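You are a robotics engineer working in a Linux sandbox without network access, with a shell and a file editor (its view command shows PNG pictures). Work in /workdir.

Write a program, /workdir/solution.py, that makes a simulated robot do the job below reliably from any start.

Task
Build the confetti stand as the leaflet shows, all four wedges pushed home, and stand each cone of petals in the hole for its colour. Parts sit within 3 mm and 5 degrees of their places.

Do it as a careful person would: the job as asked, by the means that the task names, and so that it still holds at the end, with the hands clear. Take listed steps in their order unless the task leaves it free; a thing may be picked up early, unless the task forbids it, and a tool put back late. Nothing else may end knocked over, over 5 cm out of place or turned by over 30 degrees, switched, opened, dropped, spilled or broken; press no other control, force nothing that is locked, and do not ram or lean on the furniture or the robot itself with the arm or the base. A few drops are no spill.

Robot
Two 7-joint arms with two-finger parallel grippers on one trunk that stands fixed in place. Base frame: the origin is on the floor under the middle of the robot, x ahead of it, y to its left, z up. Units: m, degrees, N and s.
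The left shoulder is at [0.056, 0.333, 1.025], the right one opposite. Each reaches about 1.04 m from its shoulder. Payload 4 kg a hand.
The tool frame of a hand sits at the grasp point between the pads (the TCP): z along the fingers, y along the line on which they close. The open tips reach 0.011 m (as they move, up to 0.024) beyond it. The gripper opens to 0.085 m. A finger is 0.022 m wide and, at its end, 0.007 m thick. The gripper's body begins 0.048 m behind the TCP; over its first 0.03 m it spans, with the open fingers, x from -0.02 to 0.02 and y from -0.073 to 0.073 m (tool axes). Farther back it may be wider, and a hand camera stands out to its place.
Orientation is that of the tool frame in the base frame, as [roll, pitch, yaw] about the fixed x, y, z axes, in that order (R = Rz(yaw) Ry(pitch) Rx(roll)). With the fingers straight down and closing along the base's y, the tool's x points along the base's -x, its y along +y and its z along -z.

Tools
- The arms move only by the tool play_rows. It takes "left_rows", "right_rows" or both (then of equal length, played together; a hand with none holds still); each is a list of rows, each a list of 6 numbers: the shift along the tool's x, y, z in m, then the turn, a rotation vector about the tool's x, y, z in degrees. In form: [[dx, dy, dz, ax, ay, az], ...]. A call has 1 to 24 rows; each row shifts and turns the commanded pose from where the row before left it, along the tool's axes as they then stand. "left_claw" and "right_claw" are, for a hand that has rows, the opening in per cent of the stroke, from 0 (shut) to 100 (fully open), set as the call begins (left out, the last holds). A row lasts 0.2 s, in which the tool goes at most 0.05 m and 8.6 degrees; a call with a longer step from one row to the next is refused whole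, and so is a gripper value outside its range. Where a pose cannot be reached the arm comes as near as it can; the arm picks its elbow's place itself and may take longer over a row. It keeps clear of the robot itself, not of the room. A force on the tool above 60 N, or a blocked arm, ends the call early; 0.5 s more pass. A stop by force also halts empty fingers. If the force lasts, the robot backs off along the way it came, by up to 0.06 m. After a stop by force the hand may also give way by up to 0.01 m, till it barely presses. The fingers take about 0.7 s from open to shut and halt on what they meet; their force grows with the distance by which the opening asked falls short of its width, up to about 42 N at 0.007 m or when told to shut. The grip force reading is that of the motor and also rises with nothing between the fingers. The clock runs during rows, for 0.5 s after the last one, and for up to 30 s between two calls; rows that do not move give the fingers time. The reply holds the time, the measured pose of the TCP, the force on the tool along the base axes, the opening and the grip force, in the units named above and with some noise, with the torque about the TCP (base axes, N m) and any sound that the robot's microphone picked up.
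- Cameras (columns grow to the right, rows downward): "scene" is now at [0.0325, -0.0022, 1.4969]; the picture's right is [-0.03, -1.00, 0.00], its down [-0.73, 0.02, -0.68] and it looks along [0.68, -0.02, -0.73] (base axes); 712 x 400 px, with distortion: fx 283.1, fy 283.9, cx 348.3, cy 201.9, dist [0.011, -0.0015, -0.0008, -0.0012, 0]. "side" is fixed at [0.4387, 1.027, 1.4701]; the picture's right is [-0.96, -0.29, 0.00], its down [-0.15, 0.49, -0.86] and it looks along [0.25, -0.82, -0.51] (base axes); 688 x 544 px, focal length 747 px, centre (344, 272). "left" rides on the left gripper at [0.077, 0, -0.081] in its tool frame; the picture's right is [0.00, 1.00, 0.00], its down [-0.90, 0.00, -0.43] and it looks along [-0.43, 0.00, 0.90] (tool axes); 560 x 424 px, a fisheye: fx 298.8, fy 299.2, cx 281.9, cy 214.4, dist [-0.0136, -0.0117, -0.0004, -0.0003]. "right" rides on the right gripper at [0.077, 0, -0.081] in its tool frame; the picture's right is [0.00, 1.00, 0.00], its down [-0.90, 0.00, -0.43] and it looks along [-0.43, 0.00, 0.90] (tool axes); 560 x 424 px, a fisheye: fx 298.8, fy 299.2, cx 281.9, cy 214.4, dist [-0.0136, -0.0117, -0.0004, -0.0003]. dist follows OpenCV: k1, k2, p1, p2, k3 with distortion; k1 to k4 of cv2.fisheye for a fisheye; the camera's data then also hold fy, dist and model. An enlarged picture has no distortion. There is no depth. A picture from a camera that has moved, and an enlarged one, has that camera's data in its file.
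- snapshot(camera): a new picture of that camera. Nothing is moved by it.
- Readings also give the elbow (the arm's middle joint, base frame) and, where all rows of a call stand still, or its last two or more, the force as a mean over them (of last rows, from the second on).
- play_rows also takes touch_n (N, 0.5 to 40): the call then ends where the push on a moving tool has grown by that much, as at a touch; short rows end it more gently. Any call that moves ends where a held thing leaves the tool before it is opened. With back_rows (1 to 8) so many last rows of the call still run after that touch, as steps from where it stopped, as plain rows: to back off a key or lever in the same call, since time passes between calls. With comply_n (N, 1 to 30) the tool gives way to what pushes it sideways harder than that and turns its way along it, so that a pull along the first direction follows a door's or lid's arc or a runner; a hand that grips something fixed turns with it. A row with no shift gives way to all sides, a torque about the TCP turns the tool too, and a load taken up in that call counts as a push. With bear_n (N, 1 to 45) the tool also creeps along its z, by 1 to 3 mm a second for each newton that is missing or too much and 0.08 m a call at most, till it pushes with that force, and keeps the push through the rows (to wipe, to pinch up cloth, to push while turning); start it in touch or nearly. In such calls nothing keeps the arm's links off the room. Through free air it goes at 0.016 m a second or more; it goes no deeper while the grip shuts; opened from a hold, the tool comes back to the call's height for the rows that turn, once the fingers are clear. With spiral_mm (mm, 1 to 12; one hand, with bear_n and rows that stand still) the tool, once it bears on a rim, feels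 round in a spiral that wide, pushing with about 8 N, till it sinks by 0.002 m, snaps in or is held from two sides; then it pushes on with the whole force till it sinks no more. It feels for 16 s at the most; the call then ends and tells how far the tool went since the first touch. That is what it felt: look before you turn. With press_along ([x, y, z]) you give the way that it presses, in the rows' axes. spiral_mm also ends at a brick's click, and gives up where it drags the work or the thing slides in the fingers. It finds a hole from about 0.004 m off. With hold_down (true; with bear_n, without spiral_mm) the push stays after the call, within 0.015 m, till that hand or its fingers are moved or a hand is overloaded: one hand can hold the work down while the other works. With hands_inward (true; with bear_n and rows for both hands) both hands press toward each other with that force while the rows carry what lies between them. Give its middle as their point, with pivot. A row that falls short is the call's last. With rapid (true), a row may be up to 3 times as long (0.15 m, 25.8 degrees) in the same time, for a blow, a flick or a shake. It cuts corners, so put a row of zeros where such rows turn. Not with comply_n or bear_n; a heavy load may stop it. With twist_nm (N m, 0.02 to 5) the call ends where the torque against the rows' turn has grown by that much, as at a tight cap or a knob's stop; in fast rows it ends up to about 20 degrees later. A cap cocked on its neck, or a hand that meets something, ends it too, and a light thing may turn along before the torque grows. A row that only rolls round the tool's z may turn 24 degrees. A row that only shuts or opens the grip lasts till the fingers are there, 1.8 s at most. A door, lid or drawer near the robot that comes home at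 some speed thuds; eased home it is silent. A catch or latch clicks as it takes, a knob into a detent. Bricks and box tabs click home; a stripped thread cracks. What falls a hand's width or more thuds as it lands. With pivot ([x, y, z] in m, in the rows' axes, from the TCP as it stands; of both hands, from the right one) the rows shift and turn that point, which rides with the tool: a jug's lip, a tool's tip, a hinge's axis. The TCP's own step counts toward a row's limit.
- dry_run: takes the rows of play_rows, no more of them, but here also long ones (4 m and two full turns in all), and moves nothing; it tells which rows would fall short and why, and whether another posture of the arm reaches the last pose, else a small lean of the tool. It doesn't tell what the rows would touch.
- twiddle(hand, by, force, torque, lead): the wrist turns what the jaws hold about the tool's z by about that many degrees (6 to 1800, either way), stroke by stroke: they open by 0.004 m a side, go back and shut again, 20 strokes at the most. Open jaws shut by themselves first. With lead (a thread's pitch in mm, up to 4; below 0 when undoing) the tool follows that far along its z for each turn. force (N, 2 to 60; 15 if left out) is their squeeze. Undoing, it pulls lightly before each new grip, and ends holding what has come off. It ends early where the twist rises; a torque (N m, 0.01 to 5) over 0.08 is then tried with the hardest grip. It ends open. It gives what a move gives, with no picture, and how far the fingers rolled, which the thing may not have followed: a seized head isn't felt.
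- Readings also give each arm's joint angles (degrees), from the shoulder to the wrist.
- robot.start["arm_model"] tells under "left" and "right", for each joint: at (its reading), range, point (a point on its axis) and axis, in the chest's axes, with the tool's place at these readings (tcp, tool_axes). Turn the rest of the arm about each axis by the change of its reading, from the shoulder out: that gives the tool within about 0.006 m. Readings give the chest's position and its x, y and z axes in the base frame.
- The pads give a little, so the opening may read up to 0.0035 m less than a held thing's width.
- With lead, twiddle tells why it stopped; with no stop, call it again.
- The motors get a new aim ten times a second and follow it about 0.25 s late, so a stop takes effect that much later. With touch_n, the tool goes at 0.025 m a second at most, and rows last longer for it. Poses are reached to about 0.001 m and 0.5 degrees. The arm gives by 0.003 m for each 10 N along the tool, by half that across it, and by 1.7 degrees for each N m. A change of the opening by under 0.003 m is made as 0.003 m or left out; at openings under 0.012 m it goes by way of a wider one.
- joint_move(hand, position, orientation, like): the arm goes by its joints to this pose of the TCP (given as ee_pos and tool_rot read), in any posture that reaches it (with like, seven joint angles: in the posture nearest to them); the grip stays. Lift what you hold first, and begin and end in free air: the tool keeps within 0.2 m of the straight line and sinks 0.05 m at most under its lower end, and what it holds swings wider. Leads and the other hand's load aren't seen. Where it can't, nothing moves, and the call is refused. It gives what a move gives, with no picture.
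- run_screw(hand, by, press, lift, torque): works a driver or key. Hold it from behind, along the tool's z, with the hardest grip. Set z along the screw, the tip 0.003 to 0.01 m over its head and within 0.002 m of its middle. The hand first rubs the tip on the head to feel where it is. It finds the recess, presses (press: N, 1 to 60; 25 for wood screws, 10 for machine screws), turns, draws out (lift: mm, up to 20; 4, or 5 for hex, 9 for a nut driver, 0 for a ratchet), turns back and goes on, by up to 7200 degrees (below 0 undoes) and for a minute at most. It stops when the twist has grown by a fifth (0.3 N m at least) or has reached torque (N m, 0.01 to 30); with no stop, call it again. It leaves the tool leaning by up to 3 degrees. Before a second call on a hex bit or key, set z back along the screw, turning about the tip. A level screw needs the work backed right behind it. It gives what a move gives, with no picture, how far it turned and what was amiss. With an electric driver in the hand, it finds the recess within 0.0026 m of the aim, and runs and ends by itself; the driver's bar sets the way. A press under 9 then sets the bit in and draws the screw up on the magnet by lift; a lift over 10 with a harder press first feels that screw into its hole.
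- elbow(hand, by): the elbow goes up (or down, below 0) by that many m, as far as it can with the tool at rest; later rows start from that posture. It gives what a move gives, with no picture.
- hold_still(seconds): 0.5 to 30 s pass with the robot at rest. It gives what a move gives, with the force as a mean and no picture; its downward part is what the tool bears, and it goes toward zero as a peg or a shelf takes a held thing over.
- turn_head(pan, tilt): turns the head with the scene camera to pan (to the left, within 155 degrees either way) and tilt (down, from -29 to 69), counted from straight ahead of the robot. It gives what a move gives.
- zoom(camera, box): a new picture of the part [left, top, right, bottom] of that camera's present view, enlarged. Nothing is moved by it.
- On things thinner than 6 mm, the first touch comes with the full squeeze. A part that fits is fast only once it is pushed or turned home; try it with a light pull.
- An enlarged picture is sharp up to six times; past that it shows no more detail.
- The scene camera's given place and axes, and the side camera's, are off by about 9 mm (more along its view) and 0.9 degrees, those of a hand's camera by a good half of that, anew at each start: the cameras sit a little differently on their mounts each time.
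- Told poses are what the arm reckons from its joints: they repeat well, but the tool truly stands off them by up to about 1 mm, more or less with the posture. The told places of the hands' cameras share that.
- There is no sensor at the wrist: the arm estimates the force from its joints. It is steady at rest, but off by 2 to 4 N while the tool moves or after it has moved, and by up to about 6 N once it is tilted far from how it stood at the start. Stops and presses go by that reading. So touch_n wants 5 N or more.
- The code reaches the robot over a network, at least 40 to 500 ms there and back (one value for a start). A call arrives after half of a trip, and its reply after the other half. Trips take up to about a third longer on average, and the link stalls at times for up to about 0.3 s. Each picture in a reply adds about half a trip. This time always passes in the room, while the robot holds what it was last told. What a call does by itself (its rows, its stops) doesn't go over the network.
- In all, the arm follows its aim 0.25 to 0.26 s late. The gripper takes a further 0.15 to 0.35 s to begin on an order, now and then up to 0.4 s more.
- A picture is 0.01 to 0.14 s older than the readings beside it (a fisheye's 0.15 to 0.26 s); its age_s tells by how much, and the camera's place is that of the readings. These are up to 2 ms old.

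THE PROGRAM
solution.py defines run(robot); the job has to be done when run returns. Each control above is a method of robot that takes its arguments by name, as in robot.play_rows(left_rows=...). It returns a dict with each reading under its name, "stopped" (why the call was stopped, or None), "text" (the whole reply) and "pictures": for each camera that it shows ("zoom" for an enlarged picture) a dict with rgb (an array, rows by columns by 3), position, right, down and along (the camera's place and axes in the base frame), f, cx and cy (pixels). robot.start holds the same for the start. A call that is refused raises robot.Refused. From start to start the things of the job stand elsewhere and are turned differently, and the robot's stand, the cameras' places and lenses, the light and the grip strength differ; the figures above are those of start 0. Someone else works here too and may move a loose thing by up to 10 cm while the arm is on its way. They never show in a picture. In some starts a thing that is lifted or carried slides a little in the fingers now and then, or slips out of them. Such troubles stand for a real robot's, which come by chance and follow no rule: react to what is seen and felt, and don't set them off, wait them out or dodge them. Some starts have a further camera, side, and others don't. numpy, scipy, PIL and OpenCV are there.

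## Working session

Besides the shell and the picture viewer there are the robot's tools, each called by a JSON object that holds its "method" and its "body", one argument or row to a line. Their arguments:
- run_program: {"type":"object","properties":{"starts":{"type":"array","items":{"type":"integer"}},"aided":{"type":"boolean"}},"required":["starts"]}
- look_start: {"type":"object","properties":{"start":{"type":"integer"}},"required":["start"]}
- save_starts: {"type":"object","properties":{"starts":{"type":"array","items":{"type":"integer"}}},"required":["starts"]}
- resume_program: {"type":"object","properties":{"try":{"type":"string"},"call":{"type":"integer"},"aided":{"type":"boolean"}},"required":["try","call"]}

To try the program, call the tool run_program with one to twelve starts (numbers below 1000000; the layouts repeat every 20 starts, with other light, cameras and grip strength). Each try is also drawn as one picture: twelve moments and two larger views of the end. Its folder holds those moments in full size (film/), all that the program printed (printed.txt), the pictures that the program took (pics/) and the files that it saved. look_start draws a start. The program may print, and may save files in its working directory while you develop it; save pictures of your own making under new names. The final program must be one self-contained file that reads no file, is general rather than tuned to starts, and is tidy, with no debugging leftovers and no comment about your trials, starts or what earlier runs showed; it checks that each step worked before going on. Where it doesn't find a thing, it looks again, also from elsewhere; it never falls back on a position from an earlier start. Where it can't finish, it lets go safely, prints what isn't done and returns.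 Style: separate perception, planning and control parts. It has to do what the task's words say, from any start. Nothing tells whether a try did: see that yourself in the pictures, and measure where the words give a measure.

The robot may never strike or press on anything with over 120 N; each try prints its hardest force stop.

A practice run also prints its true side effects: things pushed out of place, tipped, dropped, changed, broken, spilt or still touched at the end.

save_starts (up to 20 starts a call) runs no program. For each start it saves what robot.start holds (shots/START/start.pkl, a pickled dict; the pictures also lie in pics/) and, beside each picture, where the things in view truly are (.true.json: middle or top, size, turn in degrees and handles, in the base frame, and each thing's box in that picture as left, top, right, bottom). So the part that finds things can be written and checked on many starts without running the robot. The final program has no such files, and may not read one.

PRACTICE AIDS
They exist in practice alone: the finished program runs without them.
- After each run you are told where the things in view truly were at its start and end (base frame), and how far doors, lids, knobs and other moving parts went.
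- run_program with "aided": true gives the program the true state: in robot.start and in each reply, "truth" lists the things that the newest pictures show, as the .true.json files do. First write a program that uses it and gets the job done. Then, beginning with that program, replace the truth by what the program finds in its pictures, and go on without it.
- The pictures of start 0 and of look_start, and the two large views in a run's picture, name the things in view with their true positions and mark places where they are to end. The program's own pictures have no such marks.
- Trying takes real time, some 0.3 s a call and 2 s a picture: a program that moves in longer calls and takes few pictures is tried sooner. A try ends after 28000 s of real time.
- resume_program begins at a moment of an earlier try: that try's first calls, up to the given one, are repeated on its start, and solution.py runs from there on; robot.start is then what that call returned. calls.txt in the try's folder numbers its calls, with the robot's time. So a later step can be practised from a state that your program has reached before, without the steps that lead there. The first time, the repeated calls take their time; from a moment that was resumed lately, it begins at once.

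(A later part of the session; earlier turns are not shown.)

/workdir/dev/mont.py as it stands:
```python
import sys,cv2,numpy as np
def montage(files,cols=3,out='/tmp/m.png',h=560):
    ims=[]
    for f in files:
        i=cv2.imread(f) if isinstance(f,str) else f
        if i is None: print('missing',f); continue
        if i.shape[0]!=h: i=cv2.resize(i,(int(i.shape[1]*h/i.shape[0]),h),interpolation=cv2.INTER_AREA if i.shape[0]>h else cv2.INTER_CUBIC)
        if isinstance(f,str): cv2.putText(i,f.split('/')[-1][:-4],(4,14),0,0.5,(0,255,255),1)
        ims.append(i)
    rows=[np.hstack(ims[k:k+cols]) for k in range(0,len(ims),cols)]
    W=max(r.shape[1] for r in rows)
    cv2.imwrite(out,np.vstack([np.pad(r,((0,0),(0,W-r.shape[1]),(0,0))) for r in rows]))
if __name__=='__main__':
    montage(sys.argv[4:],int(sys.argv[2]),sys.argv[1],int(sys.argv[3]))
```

{"method": "run_program", "body": {
  "starts": [38,39,40,41,42,43,44,45,46,48]
}}

```text
start 38: the program ran to its end; ended at 1071 s after 684 calls; force stops 0; side effects: none; picture: runs/030_start38/film.png
truly, at the start (base frame, m): stand base middle [0.805, -0.015, 0.751], turned -92.0 degrees; stand side middle [0.783, -0.24, 0.845], turned -84.0 degrees; stand side middle [0.789, -0.299, 0.845], turned -84.0 degrees; front rail middle [0.727, -0.366, 0.761], turned 1.0 degrees; sign board middle [0.727, -0.416, 0.772], turned 1.0 degrees; cone shelf middle [0.539, -0.026, 0.758], turned -84.0 degrees; locking wedge middle [0.538, -0.244, 0.747], turned 126.0 degrees; locking wedge middle [0.528, -0.323, 0.747], turned -93.0 degrees; cone shelf middle [0.625, -0.018, 0.758], turned -84.0 degrees; locking wedge middle [0.653, -0.228, 0.747], turned 104.0 degrees; locking wedge middle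 [0.597, -0.301, 0.747], turned -87.0 degrees; confetti cone middle [0.644, 0.404, 0.802], turned -94.0 degrees; confetti cone middle [0.711, 0.328, 0.802], turned -44.0 degrees; confetti cone middle [0.572, 0.409, 0.802], turned 6.0 degrees; confetti cone middle [0.635, 0.261, 0.802], turned 56.0 degrees; confetti cone middle [0.783, 0.323, 0.802], turned 106.0 degrees
truly, at the end (base frame, m): stand base middle [0.805, -0.015, 0.751], turned -92.0 degrees; stand side middle [0.807, 0.12, 0.847], turned -92.0 degrees; stand side middle [0.798, -0.15, 0.847], turned -92.0 degrees; front rail middle [0.725, -0.012, 0.787], turned 88.0 degrees; sign board middle [0.88, -0.017, 0.947], turned 88.0 degrees; cone shelf middle [0.834, -0.016, 0.892], turned -92.0 degrees; locking wedge middle [0.838, 0.122, 0.904], turned 88.0 degrees; locking wedge middle [0.765, -0.15, 0.864], turned -92.0 degrees; cone shelf middle [0.769, -0.013, 0.852], turned -92.0 degrees; locking wedge middle [0.773, 0.123, 0.864], turned 88.0 degrees; locking wedge middle [0.829, -0.153, 0.904], turned -93.0 degrees; confetti cone middle [0.836, 0.032, 0.865], turned -92.0 degrees; confetti cone middle [0.771, 0.035, 0.825], turned -39.0 degrees; confetti cone middle [0.832, -0.111, 0.865], turned 7.0 degrees; confetti cone middle [0.768, -0.062, 0.825], turned 58.0 degrees; confetti cone middle [0.773, 0.083, 0.825], turned 110.0 degrees
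The stand is built and filled.
== end t=1071 calls=684 real=1426 left: 0

start 39: the program ran to its end; ended at 1491 s after 835 calls; force stops 0; side effects: none; picture: runs/030_start39/film.png
truly, at the start (base frame, m): stand base middle [0.791, -0.026, 0.751], turned -84.0 degrees; stand side middle [0.743, -0.242, 0.845], turned -90.0 degrees; stand side middle [0.743, -0.302, 0.845], turned -90.0 degrees; front rail middle [0.779, -0.423, 0.761], turned -18.0 degrees; sign board middle [0.764, -0.471, 0.772], turned -18.0 degrees; cone shelf middle [0.539, -0.031, 0.758], turned -89.0 degrees; locking wedge middle [0.547, -0.25, 0.747], turned 62.0 degrees; locking wedge middle [0.54, -0.318, 0.747], turned -101.0 degrees; cone shelf middle [0.625, -0.03, 0.758], turned -89.0 degrees; locking wedge middle [0.61, -0.235, 0.747], turned 100.0 degrees; locking wedge middle [0.59, -0.326, 0.747], turned -78.0 degrees; confetti cone middle [0.687, 0.419, 0.802], turned -100.0 degrees; confetti cone middle [0.745, 0.335, 0.802], turned -50.0 degrees; confetti cone middle [0.616, 0.431, 0.802], turned 0.0 degrees; confetti cone middle [0.662, 0.277, 0.802], turned 50.0 degrees; confetti cone middle [0.816, 0.323, 0.802], turned 100.0 degrees
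truly, at the end (base frame, m): stand base middle [0.791, -0.026, 0.751], turned -84.0 degrees; stand side middle [0.775, 0.108, 0.847], turned -84.0 degrees; stand side middle [0.804, -0.16, 0.847], turned -84.0 degrees; front rail middle [0.712, -0.035, 0.787], turned 96.0 degrees; sign board middle [0.866, -0.018, 0.947], turned 96.0 degrees; cone shelf middle [0.82, -0.023, 0.892], turned -84.0 degrees; locking wedge middle [0.741, 0.106, 0.864], turned 96.0 degrees; locking wedge middle [0.77, -0.166, 0.864], turned -84.0 degrees; cone shelf middle [0.756, -0.03, 0.852], turned -84.0 degrees; locking wedge middle [0.805, 0.113, 0.904], turned 97.0 degrees; locking wedge middle [0.835, -0.159, 0.904], turned -84.0 degrees; confetti cone middle [0.815, 0.025, 0.865], turned -98.0 degrees; confetti cone middle [0.75, 0.018, 0.824], turned -46.0 degrees; confetti cone middle [0.832, -0.118, 0.865], turned 0.0 degrees; confetti cone middle [0.762, -0.077, 0.825], turned 52.0 degrees; confetti cone middle [0.746, 0.065, 0.825], turned 104.0 degrees
the front rail: the rail slipped out of the fingers
the front rail: the hands can't get at the part
the sign: the sign slipped out of the fingers
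the sign: the hands can't get at the part
the sign: the hands can't get at the part
The stand is built and filled.
== end t=1491 calls=835 real=1967 left: 0

start 40: the program ran to its end; ended at 1097 s after 674 calls; force stops 0; side effects: none; picture: runs/030_start40/film.png
truly, at the start (base frame, m): stand base middle [0.778, -0.018, 0.751], turned -90.0 degrees; stand side middle [0.74, -0.249, 0.845], turned -94.0 degrees; stand side middle [0.736, -0.309, 0.845], turned -94.0 degrees; front rail middle [0.703, -0.416, 0.761], turned -9.0 degrees; sign board middle [0.695, -0.465, 0.772], turned -9.0 degrees; cone shelf middle [0.532, -0.019, 0.758], turned -94.0 degrees; locking wedge middle [0.537, -0.241, 0.747], turned 102.0 degrees; locking wedge middle [0.52, -0.298, 0.747], turned -76.0 degrees; cone shelf middle [0.618, -0.025, 0.758], turned -94.0 degrees; locking wedge middle [0.58, -0.251, 0.747], turned 92.0 degrees; locking wedge middle [0.564, -0.299, 0.747], turned -114.0 degrees; confetti cone middle [0.63, 0.387, 0.802], turned -76.0 degrees; confetti cone middle [0.717, 0.334, 0.802], turned -26.0 degrees; confetti cone middle [0.56, 0.37, 0.802], turned 24.0 degrees; confetti cone middle [0.663, 0.247, 0.802], turned 74.0 degrees; confetti cone middle [0.787, 0.351, 0.802], turned 124.0 degrees
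truly, at the end (base frame, m): stand base middle [0.778, -0.018, 0.751], turned -90.0 degrees; stand side middle [0.775, 0.117, 0.847], turned -90.0 degrees; stand side middle [0.776, -0.153, 0.847], turned -90.0 degrees; front rail middle [0.698, -0.018, 0.787], turned 90.0 degrees; sign board middle [0.853, -0.018, 0.947], turned 90.0 degrees; cone shelf middle [0.807, -0.018, 0.892], turned -90.0 degrees; locking wedge middle [0.806, 0.12, 0.904], turned 91.0 degrees; locking wedge middle [0.807, -0.155, 0.904], turned -90.0 degrees; cone shelf middle [0.742, -0.018, 0.852], turned -90.0 degrees; locking wedge middle [0.742, 0.119, 0.864], turned 90.0 degrees; locking wedge middle [0.743, -0.154, 0.864], turned -90.0 degrees; confetti cone middle [0.808, 0.031, 0.865], turned -75.0 degrees; confetti cone middle [0.743, 0.029, 0.825], turned -22.0 degrees; confetti cone middle [0.808, -0.114, 0.865], turned 23.0 degrees; confetti cone middle [0.742, -0.067, 0.825], turned 78.0 degrees; confetti cone middle [0.743, 0.078, 0.825], turned 128.0 degrees
The stand is built and filled.
== end t=1097 calls=674 real=1468 left: 0

start 41: the program ran to its end; ended at 1214 s after 686 calls; force stops 0; side effects: none; picture: runs/030_start41/film.png
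truly, at the start (base frame, m): stand base middle [0.793, -0.015, 0.751], turned -85.0 degrees; stand side middle [0.77, -0.248, 0.845], turned -87.0 degrees; stand side middle [0.774, -0.308, 0.845], turned -87.0 degrees; front rail middle [0.712, -0.418, 0.761], turned -2.0 degrees; sign board middle [0.71, -0.468, 0.772], turned -2.0 degrees; cone shelf middle [0.54, -0.034, 0.758], turned -92.0 degrees; locking wedge middle [0.639, -0.295, 0.747], turned 91.0 degrees; locking wedge middle [0.596, -0.363, 0.747], turned -86.0 degrees; cone shelf middle [0.626, -0.037, 0.758], turned -92.0 degrees; locking wedge middle [0.544, -0.258, 0.747], turned 108.0 degrees; locking wedge middle [0.634, -0.351, 0.747], turned -104.0 degrees; confetti cone middle [0.618, 0.388, 0.802], turned -58.0 degrees; confetti cone middle [0.717, 0.364, 0.802], turned -8.0 degrees; confetti cone middle [0.557, 0.35, 0.802], turned 42.0 degrees; confetti cone middle [0.693, 0.265, 0.802], turned 92.0 degrees; confetti cone middle [0.778, 0.402, 0.802], turned 142.0 degrees
truly, at the end (base frame, m): stand base middle [0.793, -0.015, 0.751], turned -85.0 degrees; stand side middle [0.779, 0.12, 0.847], turned -85.0 degrees; stand side middle [0.803, -0.149, 0.847], turned -85.0 degrees; front rail middle [0.713, -0.022, 0.787], turned 95.0 degrees; sign board middle [0.868, -0.008, 0.947], turned 95.0 degrees; cone shelf middle [0.822, -0.012, 0.892], turned -85.0 degrees; locking wedge middle [0.746, 0.118, 0.864], turned 95.0 degrees; locking wedge middle [0.834, -0.148, 0.904], turned -86.0 degrees; cone shelf middle [0.758, -0.018, 0.852], turned -85.0 degrees; locking wedge middle [0.809, 0.125, 0.904], turned 96.0 degrees; locking wedge middle [0.769, -0.154, 0.864], turned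 -85.0 degrees; confetti cone middle [0.819, 0.035, 0.865], turned -54.0 degrees; confetti cone middle [0.753, 0.03, 0.825], turned -2.0 degrees; confetti cone middle [0.831, -0.107, 0.865], turned 43.0 degrees; confetti cone middle [0.763, -0.065, 0.825], turned 94.0 degrees; confetti cone middle [0.75, 0.078, 0.825], turned 147.0 degrees
The stand is built and filled.
== end t=1213 calls=686 real=1521 left: 0

start 42: the program ran to its end; ended at 1149 s after 787 calls; force stops 0; side effects: none; picture: runs/030_start42/film.png
truly, at the start (base frame, m): stand base middle [0.781, -0.011, 0.751], turned -88.0 degrees; stand side middle [0.769, -0.25, 0.845], turned -85.0 degrees; stand side middle [0.775, -0.31, 0.845], turned -85.0 degrees; front rail middle [0.672, -0.404, 0.761], turned -8.0 degrees; sign board middle [0.665, -0.454, 0.772], turned -8.0 degrees; cone shelf middle [0.542, -0.048, 0.758], turned -89.0 degrees; locking wedge middle [0.512, -0.256, 0.747], turned 105.0 degrees; locking wedge middle [0.549, -0.334, 0.747], turned -109.0 degrees; cone shelf middle [0.628, -0.047, 0.758], turned -89.0 degrees; locking wedge middle [0.643, -0.303, 0.747], turned 86.0 degrees; locking wedge middle [0.589, -0.271, 0.747], turned -120.0 degrees; confetti cone middle [0.61, 0.387, 0.802], turned -67.0 degrees; confetti cone middle [0.704, 0.348, 0.802], turned -17.0 degrees; confetti cone middle [0.544, 0.359, 0.802], turned 33.0 degrees; confetti cone middle [0.665, 0.254, 0.802], turned 83.0 degrees; confetti cone middle [0.771, 0.376, 0.802], turned 133.0 degrees
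truly, at the end (base frame, m): stand base middle [0.781, -0.011, 0.751], turned -88.0 degrees; stand side middle [0.775, 0.124, 0.847], turned -88.0 degrees; stand side middle [0.783, -0.146, 0.847], turned -88.0 degrees; front rail middle [0.701, -0.014, 0.787], turned 92.0 degrees; sign board middle [0.857, -0.008, 0.947], turned 92.0 degrees; cone shelf middle [0.81, -0.01, 0.892], turned -88.0 degrees; locking wedge middle [0.806, 0.128, 0.904], turned 93.0 degrees; locking wedge middle [0.814, -0.146, 0.904], turned -88.0 degrees; cone shelf middle [0.745, -0.012, 0.852], turned -88.0 degrees; locking wedge middle [0.741, 0.125, 0.864], turned 92.0 degrees; locking wedge middle [0.75, -0.149, 0.864], turned -88.0 degrees; confetti cone middle [0.809, 0.038, 0.865], turned -73.0 degrees; confetti cone middle [0.745, 0.035, 0.825], turned -21.0 degrees; confetti cone middle [0.814, -0.106, 0.865], turned 26.0 degrees; confetti cone middle [0.747, -0.06, 0.825], turned 77.0 degrees; confetti cone middle [0.742, 0.084, 0.824], turned 129.0 degrees
The stand is built and filled.
== end t=1148 calls=787 real=1570 left: 0

start 43: the program ran to its end; ended at 1028 s after 638 calls; force stops 0; side effects: none; picture: runs/030_start43/film.png
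truly, at the start (base frame, m): stand base middle [0.783, -0.019, 0.751], turned -87.0 degrees; stand side middle [0.721, -0.242, 0.845], turned -84.0 degrees; stand side middle [0.727, -0.302, 0.845], turned -84.0 degrees; front rail middle [0.703, -0.404, 0.761], turned -12.0 degrees; sign board middle [0.693, -0.453, 0.772], turned -12.0 degrees; cone shelf middle [0.528, 0.0, 0.758], turned -88.0 degrees; locking wedge middle [0.515, -0.245, 0.747], turned 88.0 degrees; locking wedge middle [0.527, -0.3, 0.747], turned -96.0 degrees; cone shelf middle [0.614, 0.003, 0.758], turned -88.0 degrees; locking wedge middle [0.574, -0.253, 0.747], turned 82.0 degrees; locking wedge middle [0.563, -0.311, 0.747], turned -92.0 degrees; confetti cone middle [0.681, 0.438, 0.802], turned -119.0 degrees; confetti cone middle [0.708, 0.34, 0.802], turned -69.0 degrees; confetti cone middle [0.618, 0.473, 0.802], turned -19.0 degrees; confetti cone middle [0.61, 0.312, 0.802], turned 31.0 degrees; confetti cone middle [0.771, 0.304, 0.802], turned 81.0 degrees
truly, at the end (base frame, m): stand base middle [0.783, -0.019, 0.751], turned -87.0 degrees; stand side middle [0.775, 0.116, 0.847], turned -87.0 degrees; stand side middle [0.788, -0.154, 0.847], turned -87.0 degrees; front rail middle [0.704, -0.023, 0.787], turned 93.0 degrees; sign board middle [0.859, -0.015, 0.947], turned 93.0 degrees; cone shelf middle [0.812, -0.018, 0.892], turned -87.0 degrees; locking wedge middle [0.805, 0.119, 0.904], turned 94.0 degrees; locking wedge middle [0.755, -0.158, 0.864], turned -87.0 degrees; cone shelf middle [0.748, -0.021, 0.852], turned -87.0 degrees; locking wedge middle [0.741, 0.115, 0.864], turned 93.0 degrees; locking wedge middle [0.819, -0.154, 0.904], turned -88.0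 degrees; confetti cone middle [0.809, 0.032, 0.865], turned -121.0 degrees; confetti cone middle [0.745, 0.028, 0.825], turned -65.0 degrees; confetti cone middle [0.818, -0.113, 0.865], turned -20.0 degrees; confetti cone middle [0.751, -0.069, 0.825], turned 34.0 degrees; confetti cone middle [0.744, 0.075, 0.825], turned 85.0 degrees
The stand is built and filled.
== end t=1028 calls=638 real=1383 left: 0

start 44: the program ran to its end; ended at 602 s after 223 calls; force stops 0; side effects: none; picture: runs/030_start44/film.png
truly, at the start (base frame, m): stand base middle [0.801, -0.021, 0.751], turned -86.0 degrees; stand side middle [0.765, -0.248, 0.845], turned -89.0 degrees; stand side middle [0.766, -0.308, 0.845], turned -89.0 degrees; front rail middle [0.732, -0.41, 0.761], turned 2.0 degrees; sign board middle [0.733, -0.46, 0.772], turned 2.0 degrees; cone shelf middle [0.545, -0.019, 0.758], turned -87.0 degrees; locking wedge middle [0.52, -0.246, 0.747], turned 84.0 degrees; locking wedge middle [0.521, -0.342, 0.747], turned -78.0 degrees; cone shelf middle [0.631, -0.015, 0.758], turned -87.0 degrees; locking wedge middle [0.582, -0.231, 0.747], turned 80.0 degrees; locking wedge middle [0.614, -0.314, 0.747], turned -84.0 degrees; confetti cone middle [0.615, 0.41, 0.802], turned -70.0 degrees; confetti cone middle [0.708, 0.367, 0.802], turned -20.0 degrees; confetti cone middle [0.548, 0.385, 0.802], turned 30.0 degrees; confetti cone middle [0.665, 0.275, 0.802], turned 80.0 degrees; confetti cone middle [0.775, 0.392, 0.802], turned 130.0 degrees
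truly, at the end (base frame, m): stand base middle [0.801, -0.021, 0.751], turned -86.0 degrees; stand side middle [0.765, -0.248, 0.845], turned -89.0 degrees; stand side middle [0.766, -0.308, 0.845], turned -89.0 degrees; front rail middle [0.732, -0.41, 0.761], turned 2.0 degrees; sign board middle [0.733, -0.46, 0.772], turned 2.0 degrees; cone shelf middle [0.545, -0.019, 0.758], turned -87.0 degrees; locking wedge middle [0.52, -0.246, 0.747], turned 84.0 degrees; locking wedge middle [0.521, -0.342, 0.747], turned -78.0 degrees; cone shelf middle [0.631, -0.015, 0.758], turned -87.0 degrees; locking wedge middle [0.582, -0.231, 0.747], turned 80.0 degrees; locking wedge middle [0.614, -0.314, 0.747], turned -84.0 degrees; confetti cone middle [0.615, 0.41, 0.802], turned -70.0 degrees; confetti cone middle [0.708, 0.367, 0.802], turned -20.0 degrees; confetti cone middle [0.548, 0.385, 0.802], turned 30.0 degrees; confetti cone middle [0.665, 0.275, 0.802], turned 80.0 degrees; confetti cone middle [0.775, 0.392, 0.802], turned 130.0 degrees
finding the kit: the rack is not where it was
finding the kit: the tray is not where it was
finding the kit: the leaflet is not where it was
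finding the kit: the rack is not where it was
finding the kit: the cones' colours don't match the leaflet's
finding the kit: the cones' colours don't match the leaflet's
finding the kit: the cones' colours don't match the leaflet's
 the left side, the right side, the front rail, the upper shelf, the lower shelf, the upper right wedge, the lower right wedge, the upper left wedge, the lower left wedge, the sign, cone 1 from the right on the upper shelf, cone 2 from the right on the upper shelf, cone 3 from the right on the upper shelf, cone 4 from the right on the upper shelf, cone 5 from the right on the upper shelf, cone 1 from the right on the lower shelf, cone 2 from the right on the lower shelf, cone 3 from the right on the lower shelf, cone 4 from the right on the lower shelf, cone 5 from the right on the lower shelf
== end t=602 calls=223 real=1098 left: 21

start 45: the program ran to its end; ended at 1129 s after 687 calls; force stops 0; side effects: none; picture: runs/030_start45/film.png
truly, at the start (base frame, m): stand base middle [0.806, -0.002, 0.751], turned -90.0 degrees; stand side middle [0.74, -0.24, 0.845], turned -93.0 degrees; stand side middle [0.737, -0.3, 0.845], turned -93.0 degrees; front rail middle [0.726, -0.416, 0.761], turned 7.0 degrees; sign board middle [0.732, -0.466, 0.772], turned 7.0 degrees; cone shelf middle [0.519, -0.022, 0.758], turned -90.0 degrees; locking wedge middle [0.556, -0.237, 0.747], turned 111.0 degrees; locking wedge middle [0.536, -0.336, 0.747], turned -110.0 degrees; cone shelf middle [0.605, -0.021, 0.758], turned -90.0 degrees; locking wedge middle [0.611, -0.247, 0.747], turned 85.0 degrees; locking wedge middle [0.588, -0.332, 0.747], turned -73.0 degrees; confetti cone middle [0.647, 0.406, 0.802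], turned -89.0 degrees; confetti cone middle [0.721, 0.335, 0.802], turned -39.0 degrees; confetti cone middle [0.575, 0.404, 0.802], turned 11.0 degrees; confetti cone middle [0.651, 0.262, 0.802], turned 61.0 degrees; confetti cone middle [0.793, 0.337, 0.802], turned 111.0 degrees
truly, at the end (base frame, m): stand base middle [0.806, -0.002, 0.751], turned -90.0 degrees; stand side middle [0.804, 0.133, 0.847], turned -90.0 degrees; stand side middle [0.803, -0.137, 0.847], turned -90.0 degrees; front rail middle [0.725, -0.001, 0.787], turned 90.0 degrees; sign board middle [0.881, -0.002, 0.947], turned 90.0 degrees; cone shelf middle [0.834, -0.002, 0.892], turned -90.0 degrees; locking wedge middle [0.834, 0.135, 0.904], turned 91.0 degrees; locking wedge middle [0.769, -0.139, 0.864], turned -90.0 degrees; cone shelf middle [0.769, -0.002, 0.852], turned -90.0 degrees; locking wedge middle [0.77, 0.135, 0.864], turned 90.0 degrees; locking wedge middle [0.833, -0.139, 0.904], turned -91.0 degrees; confetti cone middle [0.834, 0.045, 0.865], turned -88.0 degrees; confetti cone middle [0.77, 0.046, 0.825], turned -38.0 degrees; confetti cone middle [0.835, -0.098, 0.865], turned 8.0 degrees; confetti cone middle [0.77, -0.05, 0.825], turned 60.0 degrees; confetti cone middle [0.771, 0.094, 0.824], turned 112.0 degrees
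The stand is built and filled.
== end t=1128 calls=687 real=1467 left: 0

start 46: the program ran to its end; ended at 1258 s after 657 calls; force stops 0; side effects: none; picture: runs/030_start46/film.png
truly, at the start (base frame, m): stand base middle [0.78, 0.007, 0.751], turned -92.0 degrees; stand side middle [0.731, -0.237, 0.845], turned -86.0 degrees; stand side middle [0.735, -0.296, 0.845], turned -86.0 degrees; front rail middle [0.766, -0.399, 0.761], turned 0.0 degrees; sign board middle [0.766, -0.449, 0.772], turned 0.0 degrees; cone shelf middle [0.528, 0.019, 0.758], turned -89.0 degrees; locking wedge middle [0.541, -0.235, 0.747], turned 70.0 degrees; locking wedge middle [0.551, -0.302, 0.747], turned -116.0 degrees; cone shelf middle [0.614, 0.02, 0.758], turned -89.0 degrees; locking wedge middle [0.594, -0.214, 0.747], turned 75.0 degrees; locking wedge middle [0.597, -0.314, 0.747], turned -71.0 degrees; confetti cone middle [0.648, 0.406, 0.802], turned -88.0 degrees; confetti cone middle [0.722, 0.336, 0.802], turned -38.0 degrees; confetti cone middle [0.576, 0.403, 0.802], turned 12.0 degrees; confetti cone middle [0.653, 0.262, 0.802], turned 62.0 degrees; confetti cone middle [0.794, 0.338, 0.802], turned 112.0 degrees
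truly, at the end (base frame, m): stand base middle [0.78, 0.007, 0.751], turned -92.0 degrees; stand side middle [0.782, 0.142, 0.847], turned -92.0 degrees; stand side middle [0.773, -0.128, 0.847], turned -92.0 degrees; front rail middle [0.7, 0.01, 0.787], turned 88.0 degrees; sign board middle [0.855, 0.005, 0.947], turned 88.0 degrees; cone shelf middle [0.809, 0.006, 0.892], turned -92.0 degrees; locking wedge middle [0.749, 0.145, 0.864], turned 88.0 degrees; locking wedge middle [0.739, -0.128, 0.864], turned -92.0 degrees; cone shelf middle [0.744, 0.008, 0.852], turned -92.0 degrees; locking wedge middle [0.814, 0.143, 0.904], turned 89.0 degrees; locking wedge middle [0.804, -0.13, 0.904], turned -92.0 degrees; confetti cone middle [0.811, 0.055, 0.865], turned -92.0 degrees; confetti cone middle [0.746, 0.057, 0.825], turned -39.0 degrees; confetti cone middle [0.806, -0.089, 0.865], turned 5.0 degrees; confetti cone middle [0.743, -0.04, 0.825], turned 58.0 degrees; confetti cone middle [0.749, 0.104, 0.824], turned 110.0 degrees
The stand is built and filled.
== end t=1257 calls=657 real=1539 left: 0

start 48: the program ran to its end; ended at 1065 s after 656 calls; force stops 0; side effects: none; picture: runs/030_start48/film.png
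truly, at the start (base frame, m): stand base middle [0.796, -0.018, 0.751], turned -93.0 degrees; stand side middle [0.739, -0.245, 0.845], turned -90.0 degrees; stand side middle [0.74, -0.305, 0.845], turned -90.0 degrees; front rail middle [0.755, -0.412, 0.761], turned 6.0 degrees; sign board middle [0.76, -0.462, 0.772], turned 6.0 degrees; cone shelf middle [0.544, -0.008, 0.758], turned -91.0 degrees; locking wedge middle [0.547, -0.217, 0.747], turned 93.0 degrees; locking wedge middle [0.56, -0.348, 0.747], turned -121.0 degrees; cone shelf middle [0.63, -0.01, 0.758], turned -91.0 degrees; locking wedge middle [0.618, -0.221, 0.747], turned 64.0 degrees; locking wedge middle [0.548, -0.28, 0.747], turned -103.0 degrees; confetti cone middle [0.656, 0.384, 0.802], turned -98.0 degrees; confetti cone middle [0.717, 0.303, 0.802], turned -48.0 degrees; confetti cone middle [0.584, 0.394, 0.802], turned 2.0 degrees; confetti cone middle [0.635, 0.241, 0.802], turned 52.0 degrees; confetti cone middle [0.788, 0.293, 0.802], turned 102.0 degrees
truly, at the end (base frame, m): stand base middle [0.796, -0.018, 0.751], turned -93.0 degrees; stand side middle [0.8, 0.117, 0.847], turned -92.0 degrees; stand side middle [0.788, -0.152, 0.847], turned -93.0 degrees; front rail middle [0.716, -0.014, 0.787], turned 88.0 degrees; sign board middle [0.872, -0.021, 0.947], turned 87.0 degrees; cone shelf middle [0.825, -0.019, 0.892], turned -93.0 degrees; locking wedge middle [0.831, 0.119, 0.904], turned 88.0 degrees; locking wedge middle [0.754, -0.153, 0.864], turned -92.0 degrees; cone shelf middle [0.76, -0.016, 0.852], turned -93.0 degrees; locking wedge middle [0.767, 0.121, 0.864], turned 87.0 degrees; locking wedge middle [0.819, -0.156, 0.904], turned -93.0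 degrees; confetti cone middle [0.823, -0.067, 0.865], turned -93.0 degrees; confetti cone middle [0.763, 0.031, 0.825], turned -40.0 degrees; confetti cone middle [0.822, -0.115, 0.865], turned 5.0 degrees; confetti cone middle [0.758, -0.065, 0.825], turned 65.0 degrees; confetti cone middle [0.765, 0.08, 0.824], turned 110.0 degrees
The stand is built and filled.
== end t=1065 calls=656 real=1402 left: 0
```

```bash
cd /workdir; grep -v "^  #" runs/030_start44/log.txt | cut -c1-330 | head -50; ls runs/030_start44/pics | head -40 | tr '\n' ' '
```

```text
== finding the kit at call 0 t=0 real=0
  calibrated 0.76 {'scene': array([  2. , -28.5,  -2.1,  -2.7,   0.3,  -0.3]), 'right': array([-0.1, -4.7, -4.7, -0.7,  0.3,  0.1]), 'left': array([-3. , -2.8, -1.7, -0.3,  0.7,  0.2])} [array([590.4, -16.7, 740. ,   0. ,   0. ,   2.9]), array([801.5, -20.9, 762. ,  -0. ,   0. ,   3.9])]
  REFIND rack   False (3s)
finding the kit: the rack is not where it was
  RECOVERED
  calibrated 0.75 {'scene': array([  2.1, -15.4,  -5.8,  -2. ,   0.3,  -0.3]), 'right': array([-0.2, -4.7, -4.7, -0.6,  0.4,  0. ]), 'left': array([-3. , -2.7, -1.7, -0.2,  0.7,  0.2])} [array([590.2, -16.9, 740. ,  -0. ,   0. ,   2.9]), array([801.6, -21. , 762. ,  -0. ,   0. ,   3.9])]
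  REFIND rack   True (3s)
  REFIND holder   True (2s)
  REFIND tray   False (2s)
finding the kit: the tray is not where it was
  RECOVERED
  calibrated 0.75 {'scene': array([ -8.5, -19.6,  -1.4,  -2.1,   1. ,  -0.5]), 'right': array([-0.2, -4.7, -4.8, -0.6,  0.4,  0. ]), 'left': array([-3. , -2.6, -1.8, -0.3,  0.7,  0.2])} [array([589.7, -16.8, 740. ,   0. ,  -0. ,   2.8]), array([801.7, -20.9, 762. ,  -0. ,  -0. ,   3.9])]
  REFIND rack   True (4s)
  REFIND holder   True (2s)
  REFIND tray   True (3s)
  REFIND leaflet   False (2s)
finding the kit: the leaflet is not where it was
  RECOVERED
  calibrated 0.76 {'scene': array([ -7.1, -18.6,  -3.8,  -2.1,   0.8,  -0.4]), 'right': array([-0.2, -4.7, -4.7, -0.6,  0.4, -0. ]), 'left': array([-2.8, -2.9, -1.6, -0.3,  0.7,  0.1])} [array([590. , -16.9, 740. ,   0. ,  -0. ,   2.9]), array([801.9, -20.9, 762. ,  -0. ,   0. ,   3.9])]
  REFIND rack   False (4s)
finding the kit: the rack is not where it was
  RECOVERED
  calibrated 0.78 {'scene': array([ 2.2, -3.2,  5.9, -1.3,  0.7, -0.4]), 'right': array([-0. , -4.7, -4.6, -0.6,  0.3, -0.1]), 'left': array([-2.9, -2.9, -1.7, -0.3,  0.6,  0.1])} [array([ 591.3,  -16.8,  740. ,   -0. ,    0. , -177.1]), array([ 801.7,  -20.6,  762. ,   -0. ,    0. , -176. ])]
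  REFIND rack   True (3s)
  REFIND holder   True (2s)
  REFIND tray   True (3s)
  REFIND leaflet   True (2s)
finding the kit: the cones' colours don't match the leaflet's
  RECOVERED wedge?[1016.4  241.   740.     0.     0.    -1.5] moved 0 wedge?[  0.   0. 740.   0.   0.   0.] moved 0
  calibrated 0.76 {'scene': array([ -8.2, -18.9,  -0.4,  -2. ,   1. ,  -0.4]), 'right': array([-0.2, -4.8, -4.7, -0.6,  0.4,  0. ]), 'left': array([-3. , -2.9, -1.8, -0.3,  0.7,  0.2])} [array([ 590. ,  -16.8,  740. ,   -0. ,   -0. , -177.2]), array([801.8, -21. , 762. ,   0. ,   0. ,   3.9])]
  REFIND rack   True (3s)
  REFIND holder   True (2s)
  REFIND tray   True (2s)
  REFIND leaflet   True (2s)
finding the kit: the cones' colours don't match the leaflet's
  RECOVERED wedge?[1014.7  212.8  740.     0.     0.    -5.9] moved 0 wedge?[  0.   0. 740.   0.   0.   0.] moved 0 wedge?[  0.   0. 740.   0.   0.   0.] moved 0
  calibrated 0.78 {'scene': array([ 2. , -3.6,  8.5, -1.3,  0.7, -0.5]), 'right': array([ 0.2, -4.7, -4.6, -0.6,  0.3, -0.2]), 'left': array([-2.3, -2.8, -1.8, -0.3,  0.6, -0. ])} [array([ 591. ,  -17.1,  740. ,   -0. ,   -0. , -177. ]), array([801.6, -20.6, 762. ,   0. ,  -0. ,   4.1])]
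  REFIND rack   True (3s)
  REFIND holder   True (2s)
  REFIND tray   True (4s)
  REFIND leaflet   True (2s)
finding the kit: the cones' colours don't match the leaflet's
Not done: finding the kit, the left side, the right side, the front rail, the upper shelf, the lower shelf, the upper right wedge, the lower right wedge, the upper left wedge, the lower left wedge, the sign, cone 1 from the right on the upper shelf, cone 2 from the right on the upper shelf, cone 3 from the right on the upper she
  STATE carrier[591.0, -17.1, 740.0, -0.0, -0.0, -177.0] shelf[631.9, -14.9, 763.1, -0.0, -0.0, -177.0] shelf[545.8, -19.4, 762.8, -0.0, -0.0, -177.0] base[801.6, -20.6, 762.0, 0.0, -0.0, 4.1] rack[768.6, -285.6, 740.0, -0.0, 0.0, 1.3] side[768.0, -255.6, 760.0, -0.0, 0.0, 1.3] side[769.3, -315.6, 760.0, -0.0, 0.0, 1.3] holder[7
== end t=602 calls=223 real=1098 left: 21
000_left.json 000_left.png 000_right.json 000_right.png 000_scene.json 000_scene.png 000_side.json 000_side.png 012_scene.json 012_scene.png 013_zoom.json 013_zoom.png 014_zoom.json 014_zoom.png 017_zoom.json 017_zoom.png 020_zoom.json 020_zoom.png 022_zoom.json 022_zoom.png 028_zoom.json 028_zoom.png 030_zoom.json 030_zoom.png 033_zoom.json 033_zoom.png 037_zoom.json 037_zoom.png 040_scene.json 040_scene.png 041_zoom.json 041_zoom.png 042_zoom.json 042_zoom.png 045_zoom.json 045_zoom.png 048_zoom.json 048_zoom.png 050_zoom.json 050_zoom.png 
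```

```bash
cd /workdir/dev; ls ../runs/030_start44/v*.pkl | tr '\n' ' ' | sed 's/..\/runs\/030_start44\///g'; sed -n 40,80p off.py; sed -n '/^class View/,/def explain/p' p2_perception.py; sed -n '/^def matches_alone/,$p' p2_perception.py | sed -n '1,200p' | sed -n '/^class Match/,$p'; grep -h calibrated ../runs/0{24,26,30}_start*/log.txt | cut -c1-75
```

```text
v0010.pkl v0011.pkl v0013.pkl v0015.pkl v0017.pkl v0021.pkl v0023.pkl v0025.pkl v0028.pkl v0031.pkl v0032.pkl v0034.pkl v0036.pkl v0038.pkl v0042.pkl v0044.pkl v0046.pkl v0049.pkl v0050.pkl v0051.pkl v0054.pkl v0055.pkl v0057.pkl v0059.pkl     return cv2.remap(v.rgb,uv,None,cv2.INTER_CUBIC)[:,:,::-1].copy()
def grid(im,lo,hi,res,step,lab=2):
    o=im.copy()
    for u in np.arange(np.ceil(lo[0]/step)*step,hi[0],step): x=int(round((u-lo[0])/res)); cv2.line(o,(x,0),(x,im.shape[0]),(255,255,0),1)
    for w in np.arange(np.ceil(lo[1]/step)*step,hi[1],step): y=int(round((hi[1]-w)/res)); cv2.line(o,(0,y),(im.shape[1],y),(255,255,0),1)
    o=cv2.addWeighted(o,0.25,im,0.75,0)
    for u in np.arange(np.ceil(lo[0]/step/lab)*step*lab,hi[0],step*lab): cv2.putText(o,'%g'%u,(int((u-lo[0])/res)-8,12),0,0.4,(0,0,255),1)
    for w in np.arange(np.ceil(lo[1]/step/lab)*step*lab,hi[1],step*lab): cv2.putText(o,'%g'%w,(2,int((hi[1]-w)/res)+4),0,0.4,(0,0,255),1)
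    return o
Thing.origin=Thing.lost_at=None
def load(f):
    class U(pickle.Unpickler):
        def persistent_load(s,k):
            if k.startswith('grip:'):
                _,n,i=k.split(':'); h=HANDLING[n]; L=[u[1] for u in h.uses]+h.spares; return L[min(int(i),len(L)-1)]
            return None if k=='robot' else KeyError if k=='refused' else globals()[k.replace('class:','')]
    return U(open(f if f.startswith('/') else '/workdir/runs/'+f,'rb')).load()
def put(arm,T,q=None):
    arm.told=arm.aim=T; arm.q=arm.chain.posture(T) if q is None else q; arm.set_offset(np.eye(4))
def deg(q): return np.degrees(q).round().astype(int)
View.explained=0
class View:
    """An enlarged picture, the place of its camera, and how far it sees past the robot."""
    CELL, BORDER, DIRECTIONS = 6, 5, 8

    def __init__(self, camera, picture, offset, mount, robot_spheres):
        self.camera, self.rgb = camera, picture["rgb"]
        self.told = camera_pose(picture)
        self.T = offset @ self.told @ mount
        self.f, self.centre = picture["f"], np.array([picture["cx"], picture["cy"]]) - 0.5
        self.size = np.array(self.rgb.shape[1::-1])
        cells = np.stack(np.meshgrid(*(np.arange(self.CELL / 2, n + self.CELL, self.CELL) for n in self.size)), -1)
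        lengths = sight_lengths(self.T[:3, 3], self.rays(cells.reshape(-1, 2)), robot_spheres)
        self.sight = cv2.erode(lengths.reshape(cells.shape[:2]).astype(np.float32), np.ones((3, 3)))
        self.explained = np.zeros(self.rgb.shape[:2], np.uint8)
        self.cache = {}

    def rays(self, pixels):
        return unit(np.c_[(pixels - self.centre) / self.f, np.ones(len(pixels))]) @ self.T[:3, :3].T

    def project(self, points):
        local = apply(inverse(self.T), points)
        return local[..., :2] / np.maximum(local[..., 2:], MM) * self.f + self.centre

    def range(self, points):
        return np.linalg.norm(points - self.T[:3, 3], axis=-1)

    def shows(self, points):
        """Whether each point is in the picture and not behind the robot."""
        pixels = self.project(points)
        inside = np.all((pixels > self.BORDER) & (pixels < self.size - 1 - self.BORDER), 1)
        cells = (np.clip(pixels, 0, self.size - 1) // self.CELL).astype(int)
        return inside & (self.range(points) < self.sight[cells[:, 1], cells[:, 0]])

    def sample(self, pixels, blur=1):
        """The colours at an array of rows of pixels."""
        if blur not in self.cache:
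            self.cache[blur] = cv2.GaussianBlur(self.rgb.astype(np.float32), (0, 0), 0.7 * blur)
        return cv2.remap(self.cache[blur], pixels.astype(np.float32), None, cv2.INTER_LINEAR,
                         borderMode=cv2.BORDER_REPLICATE)

    def explain(self, things, paint=None):
  calibrated 0.81 {'scene': array([ 3.4, -3.6,  0.5, -0.1,  0.6, -1. ]), 'r
  calibrated 0.79 {'scene': array([-14.1,  -5.9,  -5.4,  -0.9,   0.4,  -0.3
  calibrated 0.82 {'scene': array([-2.7, -4. , 15.8, -0.4,  0.3, -0. ]), 'r
  calibrated 0.8 {'scene': array([-0.8, -0. ,  0.8, -1. , -0.4, -0.3]), 'ri
  calibrated 0.81 {'scene': array([-8.9,  1. , -9.1,  0.2,  0.8,  0.4]), 'r
  calibrated 0.82 {'scene': array([13.3, 11.1, 15.5,  0.7,  1.1,  0.3]), 'r
  calibrated 0.82 {'scene': array([-8. , -0.9,  0.9,  0.6,  0.5,  0.3]), 'r
  calibrated 0.82 {'scene': array([ -5. , -13.2,   4.1,  -0.4,   0.2,   0.4
  calibrated 0.81 {'scene': array([-10.8,   5.4, -11.4,   0.8,  -0.6,   1.1
  calibrated 0.74 {'scene': array([ 6.1,  0.3, -8.6,  0.1, -0.5, -0.1]), 'r
  calibrated 0.81 {'scene': array([ 6.6,  2.3,  3.4,  1.3, -1. ,  0.3]), 'r
  calibrated 0.81 {'scene': array([ 7.8,  4.3,  1.4, -0.1,  1. , -0.8]), 'r
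  calibrated 0.8 {'scene': array([  3.6,   2.3, -19. ,  -0.3,   0.9,   0.8]
  calibrated 0.8 {'scene': array([-4. , -7.1, -5.3,  0.9,  0.5, -1. ]), 'ri
  calibrated 0.81 {'scene': array([-12.1,   4.9,  -4. ,   0.4,  -0.5,   0.3
  calibrated 0.81 {'scene': array([ 7.4, -5.9,  1.6, -0.3, -0.3, -0.1]), 'r
  calibrated 0.82 {'scene': array([ 3.6, -3.8, -2.4,  0.8,  0.4, -0.1]), 'r
  calibrated 0.82 {'scene': array([ 0.4, -2.7, 15.8,  0.5,  0. , -0.1]), 'r
  calibrated 0.8 {'scene': array([-2. ,  1.6, -9.1, -0.1,  0.1, -0.2]), 'ri
  calibrated 0.82 {'scene': array([ 1.3, -7.3, -9.8,  0.1, -0.4, -0. ]), 'r
  calibrated 0.81 {'scene': array([ 8.8,  4.6, -1.8, -0. , -0.1,  0.6]), 'r
  calibrated 0.81 {'scene': array([-2.8, -7.2, 12. , -0. ,  0.7, -0.8]), 'r
  calibrated 0.82 {'scene': array([-2.1,  1.7,  8. , -0.2, -0.7, -0.1]), 'r
  calibrated 0.8 {'scene': array([  5.4,  -1. , -17.8,  -1.6,   0.1,   0.9]
  calibrated 0.8 {'scene': array([-3.7,  1. , 11.5,  0.3, -0.8, -0.4]), 'ri
  calibrated 0.8 {'scene': array([ 9.2, -4.2, -3.4, -0.9, -0.7,  0.4]), 'ri
  calibrated 0.65 {'scene': array([ 2.6, -8.1, -4.9, -2.1, -0. ,  0.7]), 'r
  calibrated 0.74 {'scene': array([ 0.2, -1.7, -4.8, -0.3,  0.3, -0.6]), 'r
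  calibrated 0.76 {'scene': array([  2. , -28.5,  -2.1,  -2.7,   0.3,  -0.3
  calibrated 0.75 {'scene': array([  2.1, -15.4,  -5.8,  -2. ,   0.3,  -0.3
  calibrated 0.75 {'scene': array([ -8.5, -19.6,  -1.4,  -2.1,   1. ,  -0.5
  calibrated 0.76 {'scene': array([ -7.1, -18.6,  -3.8,  -2.1,   0.8,  -0.4
  calibrated 0.78 {'scene': array([ 2.2, -3.2,  5.9, -1.3,  0.7, -0.4]), 'r
  calibrated 0.76 {'scene': array([ -8.2, -18.9,  -0.4,  -2. ,   1. ,  -0.4
  calibrated 0.78 {'scene': array([ 2. , -3.6,  8.5, -1.3,  0.7, -0.5]), 'r
  calibrated 0.82 {'scene': array([ 0.9,  6.1,  2.8, -0.7, -0.8, -0.5]), 'r
  calibrated 0.81 {'scene': array([-0.4,  1.1, 12.6,  0.5,  0.1, -0.3]), 'r
  calibrated 0.8 {'scene': array([-9.9, -0.1,  3. , -0.5, -0.2,  0.7]), 'ri
```

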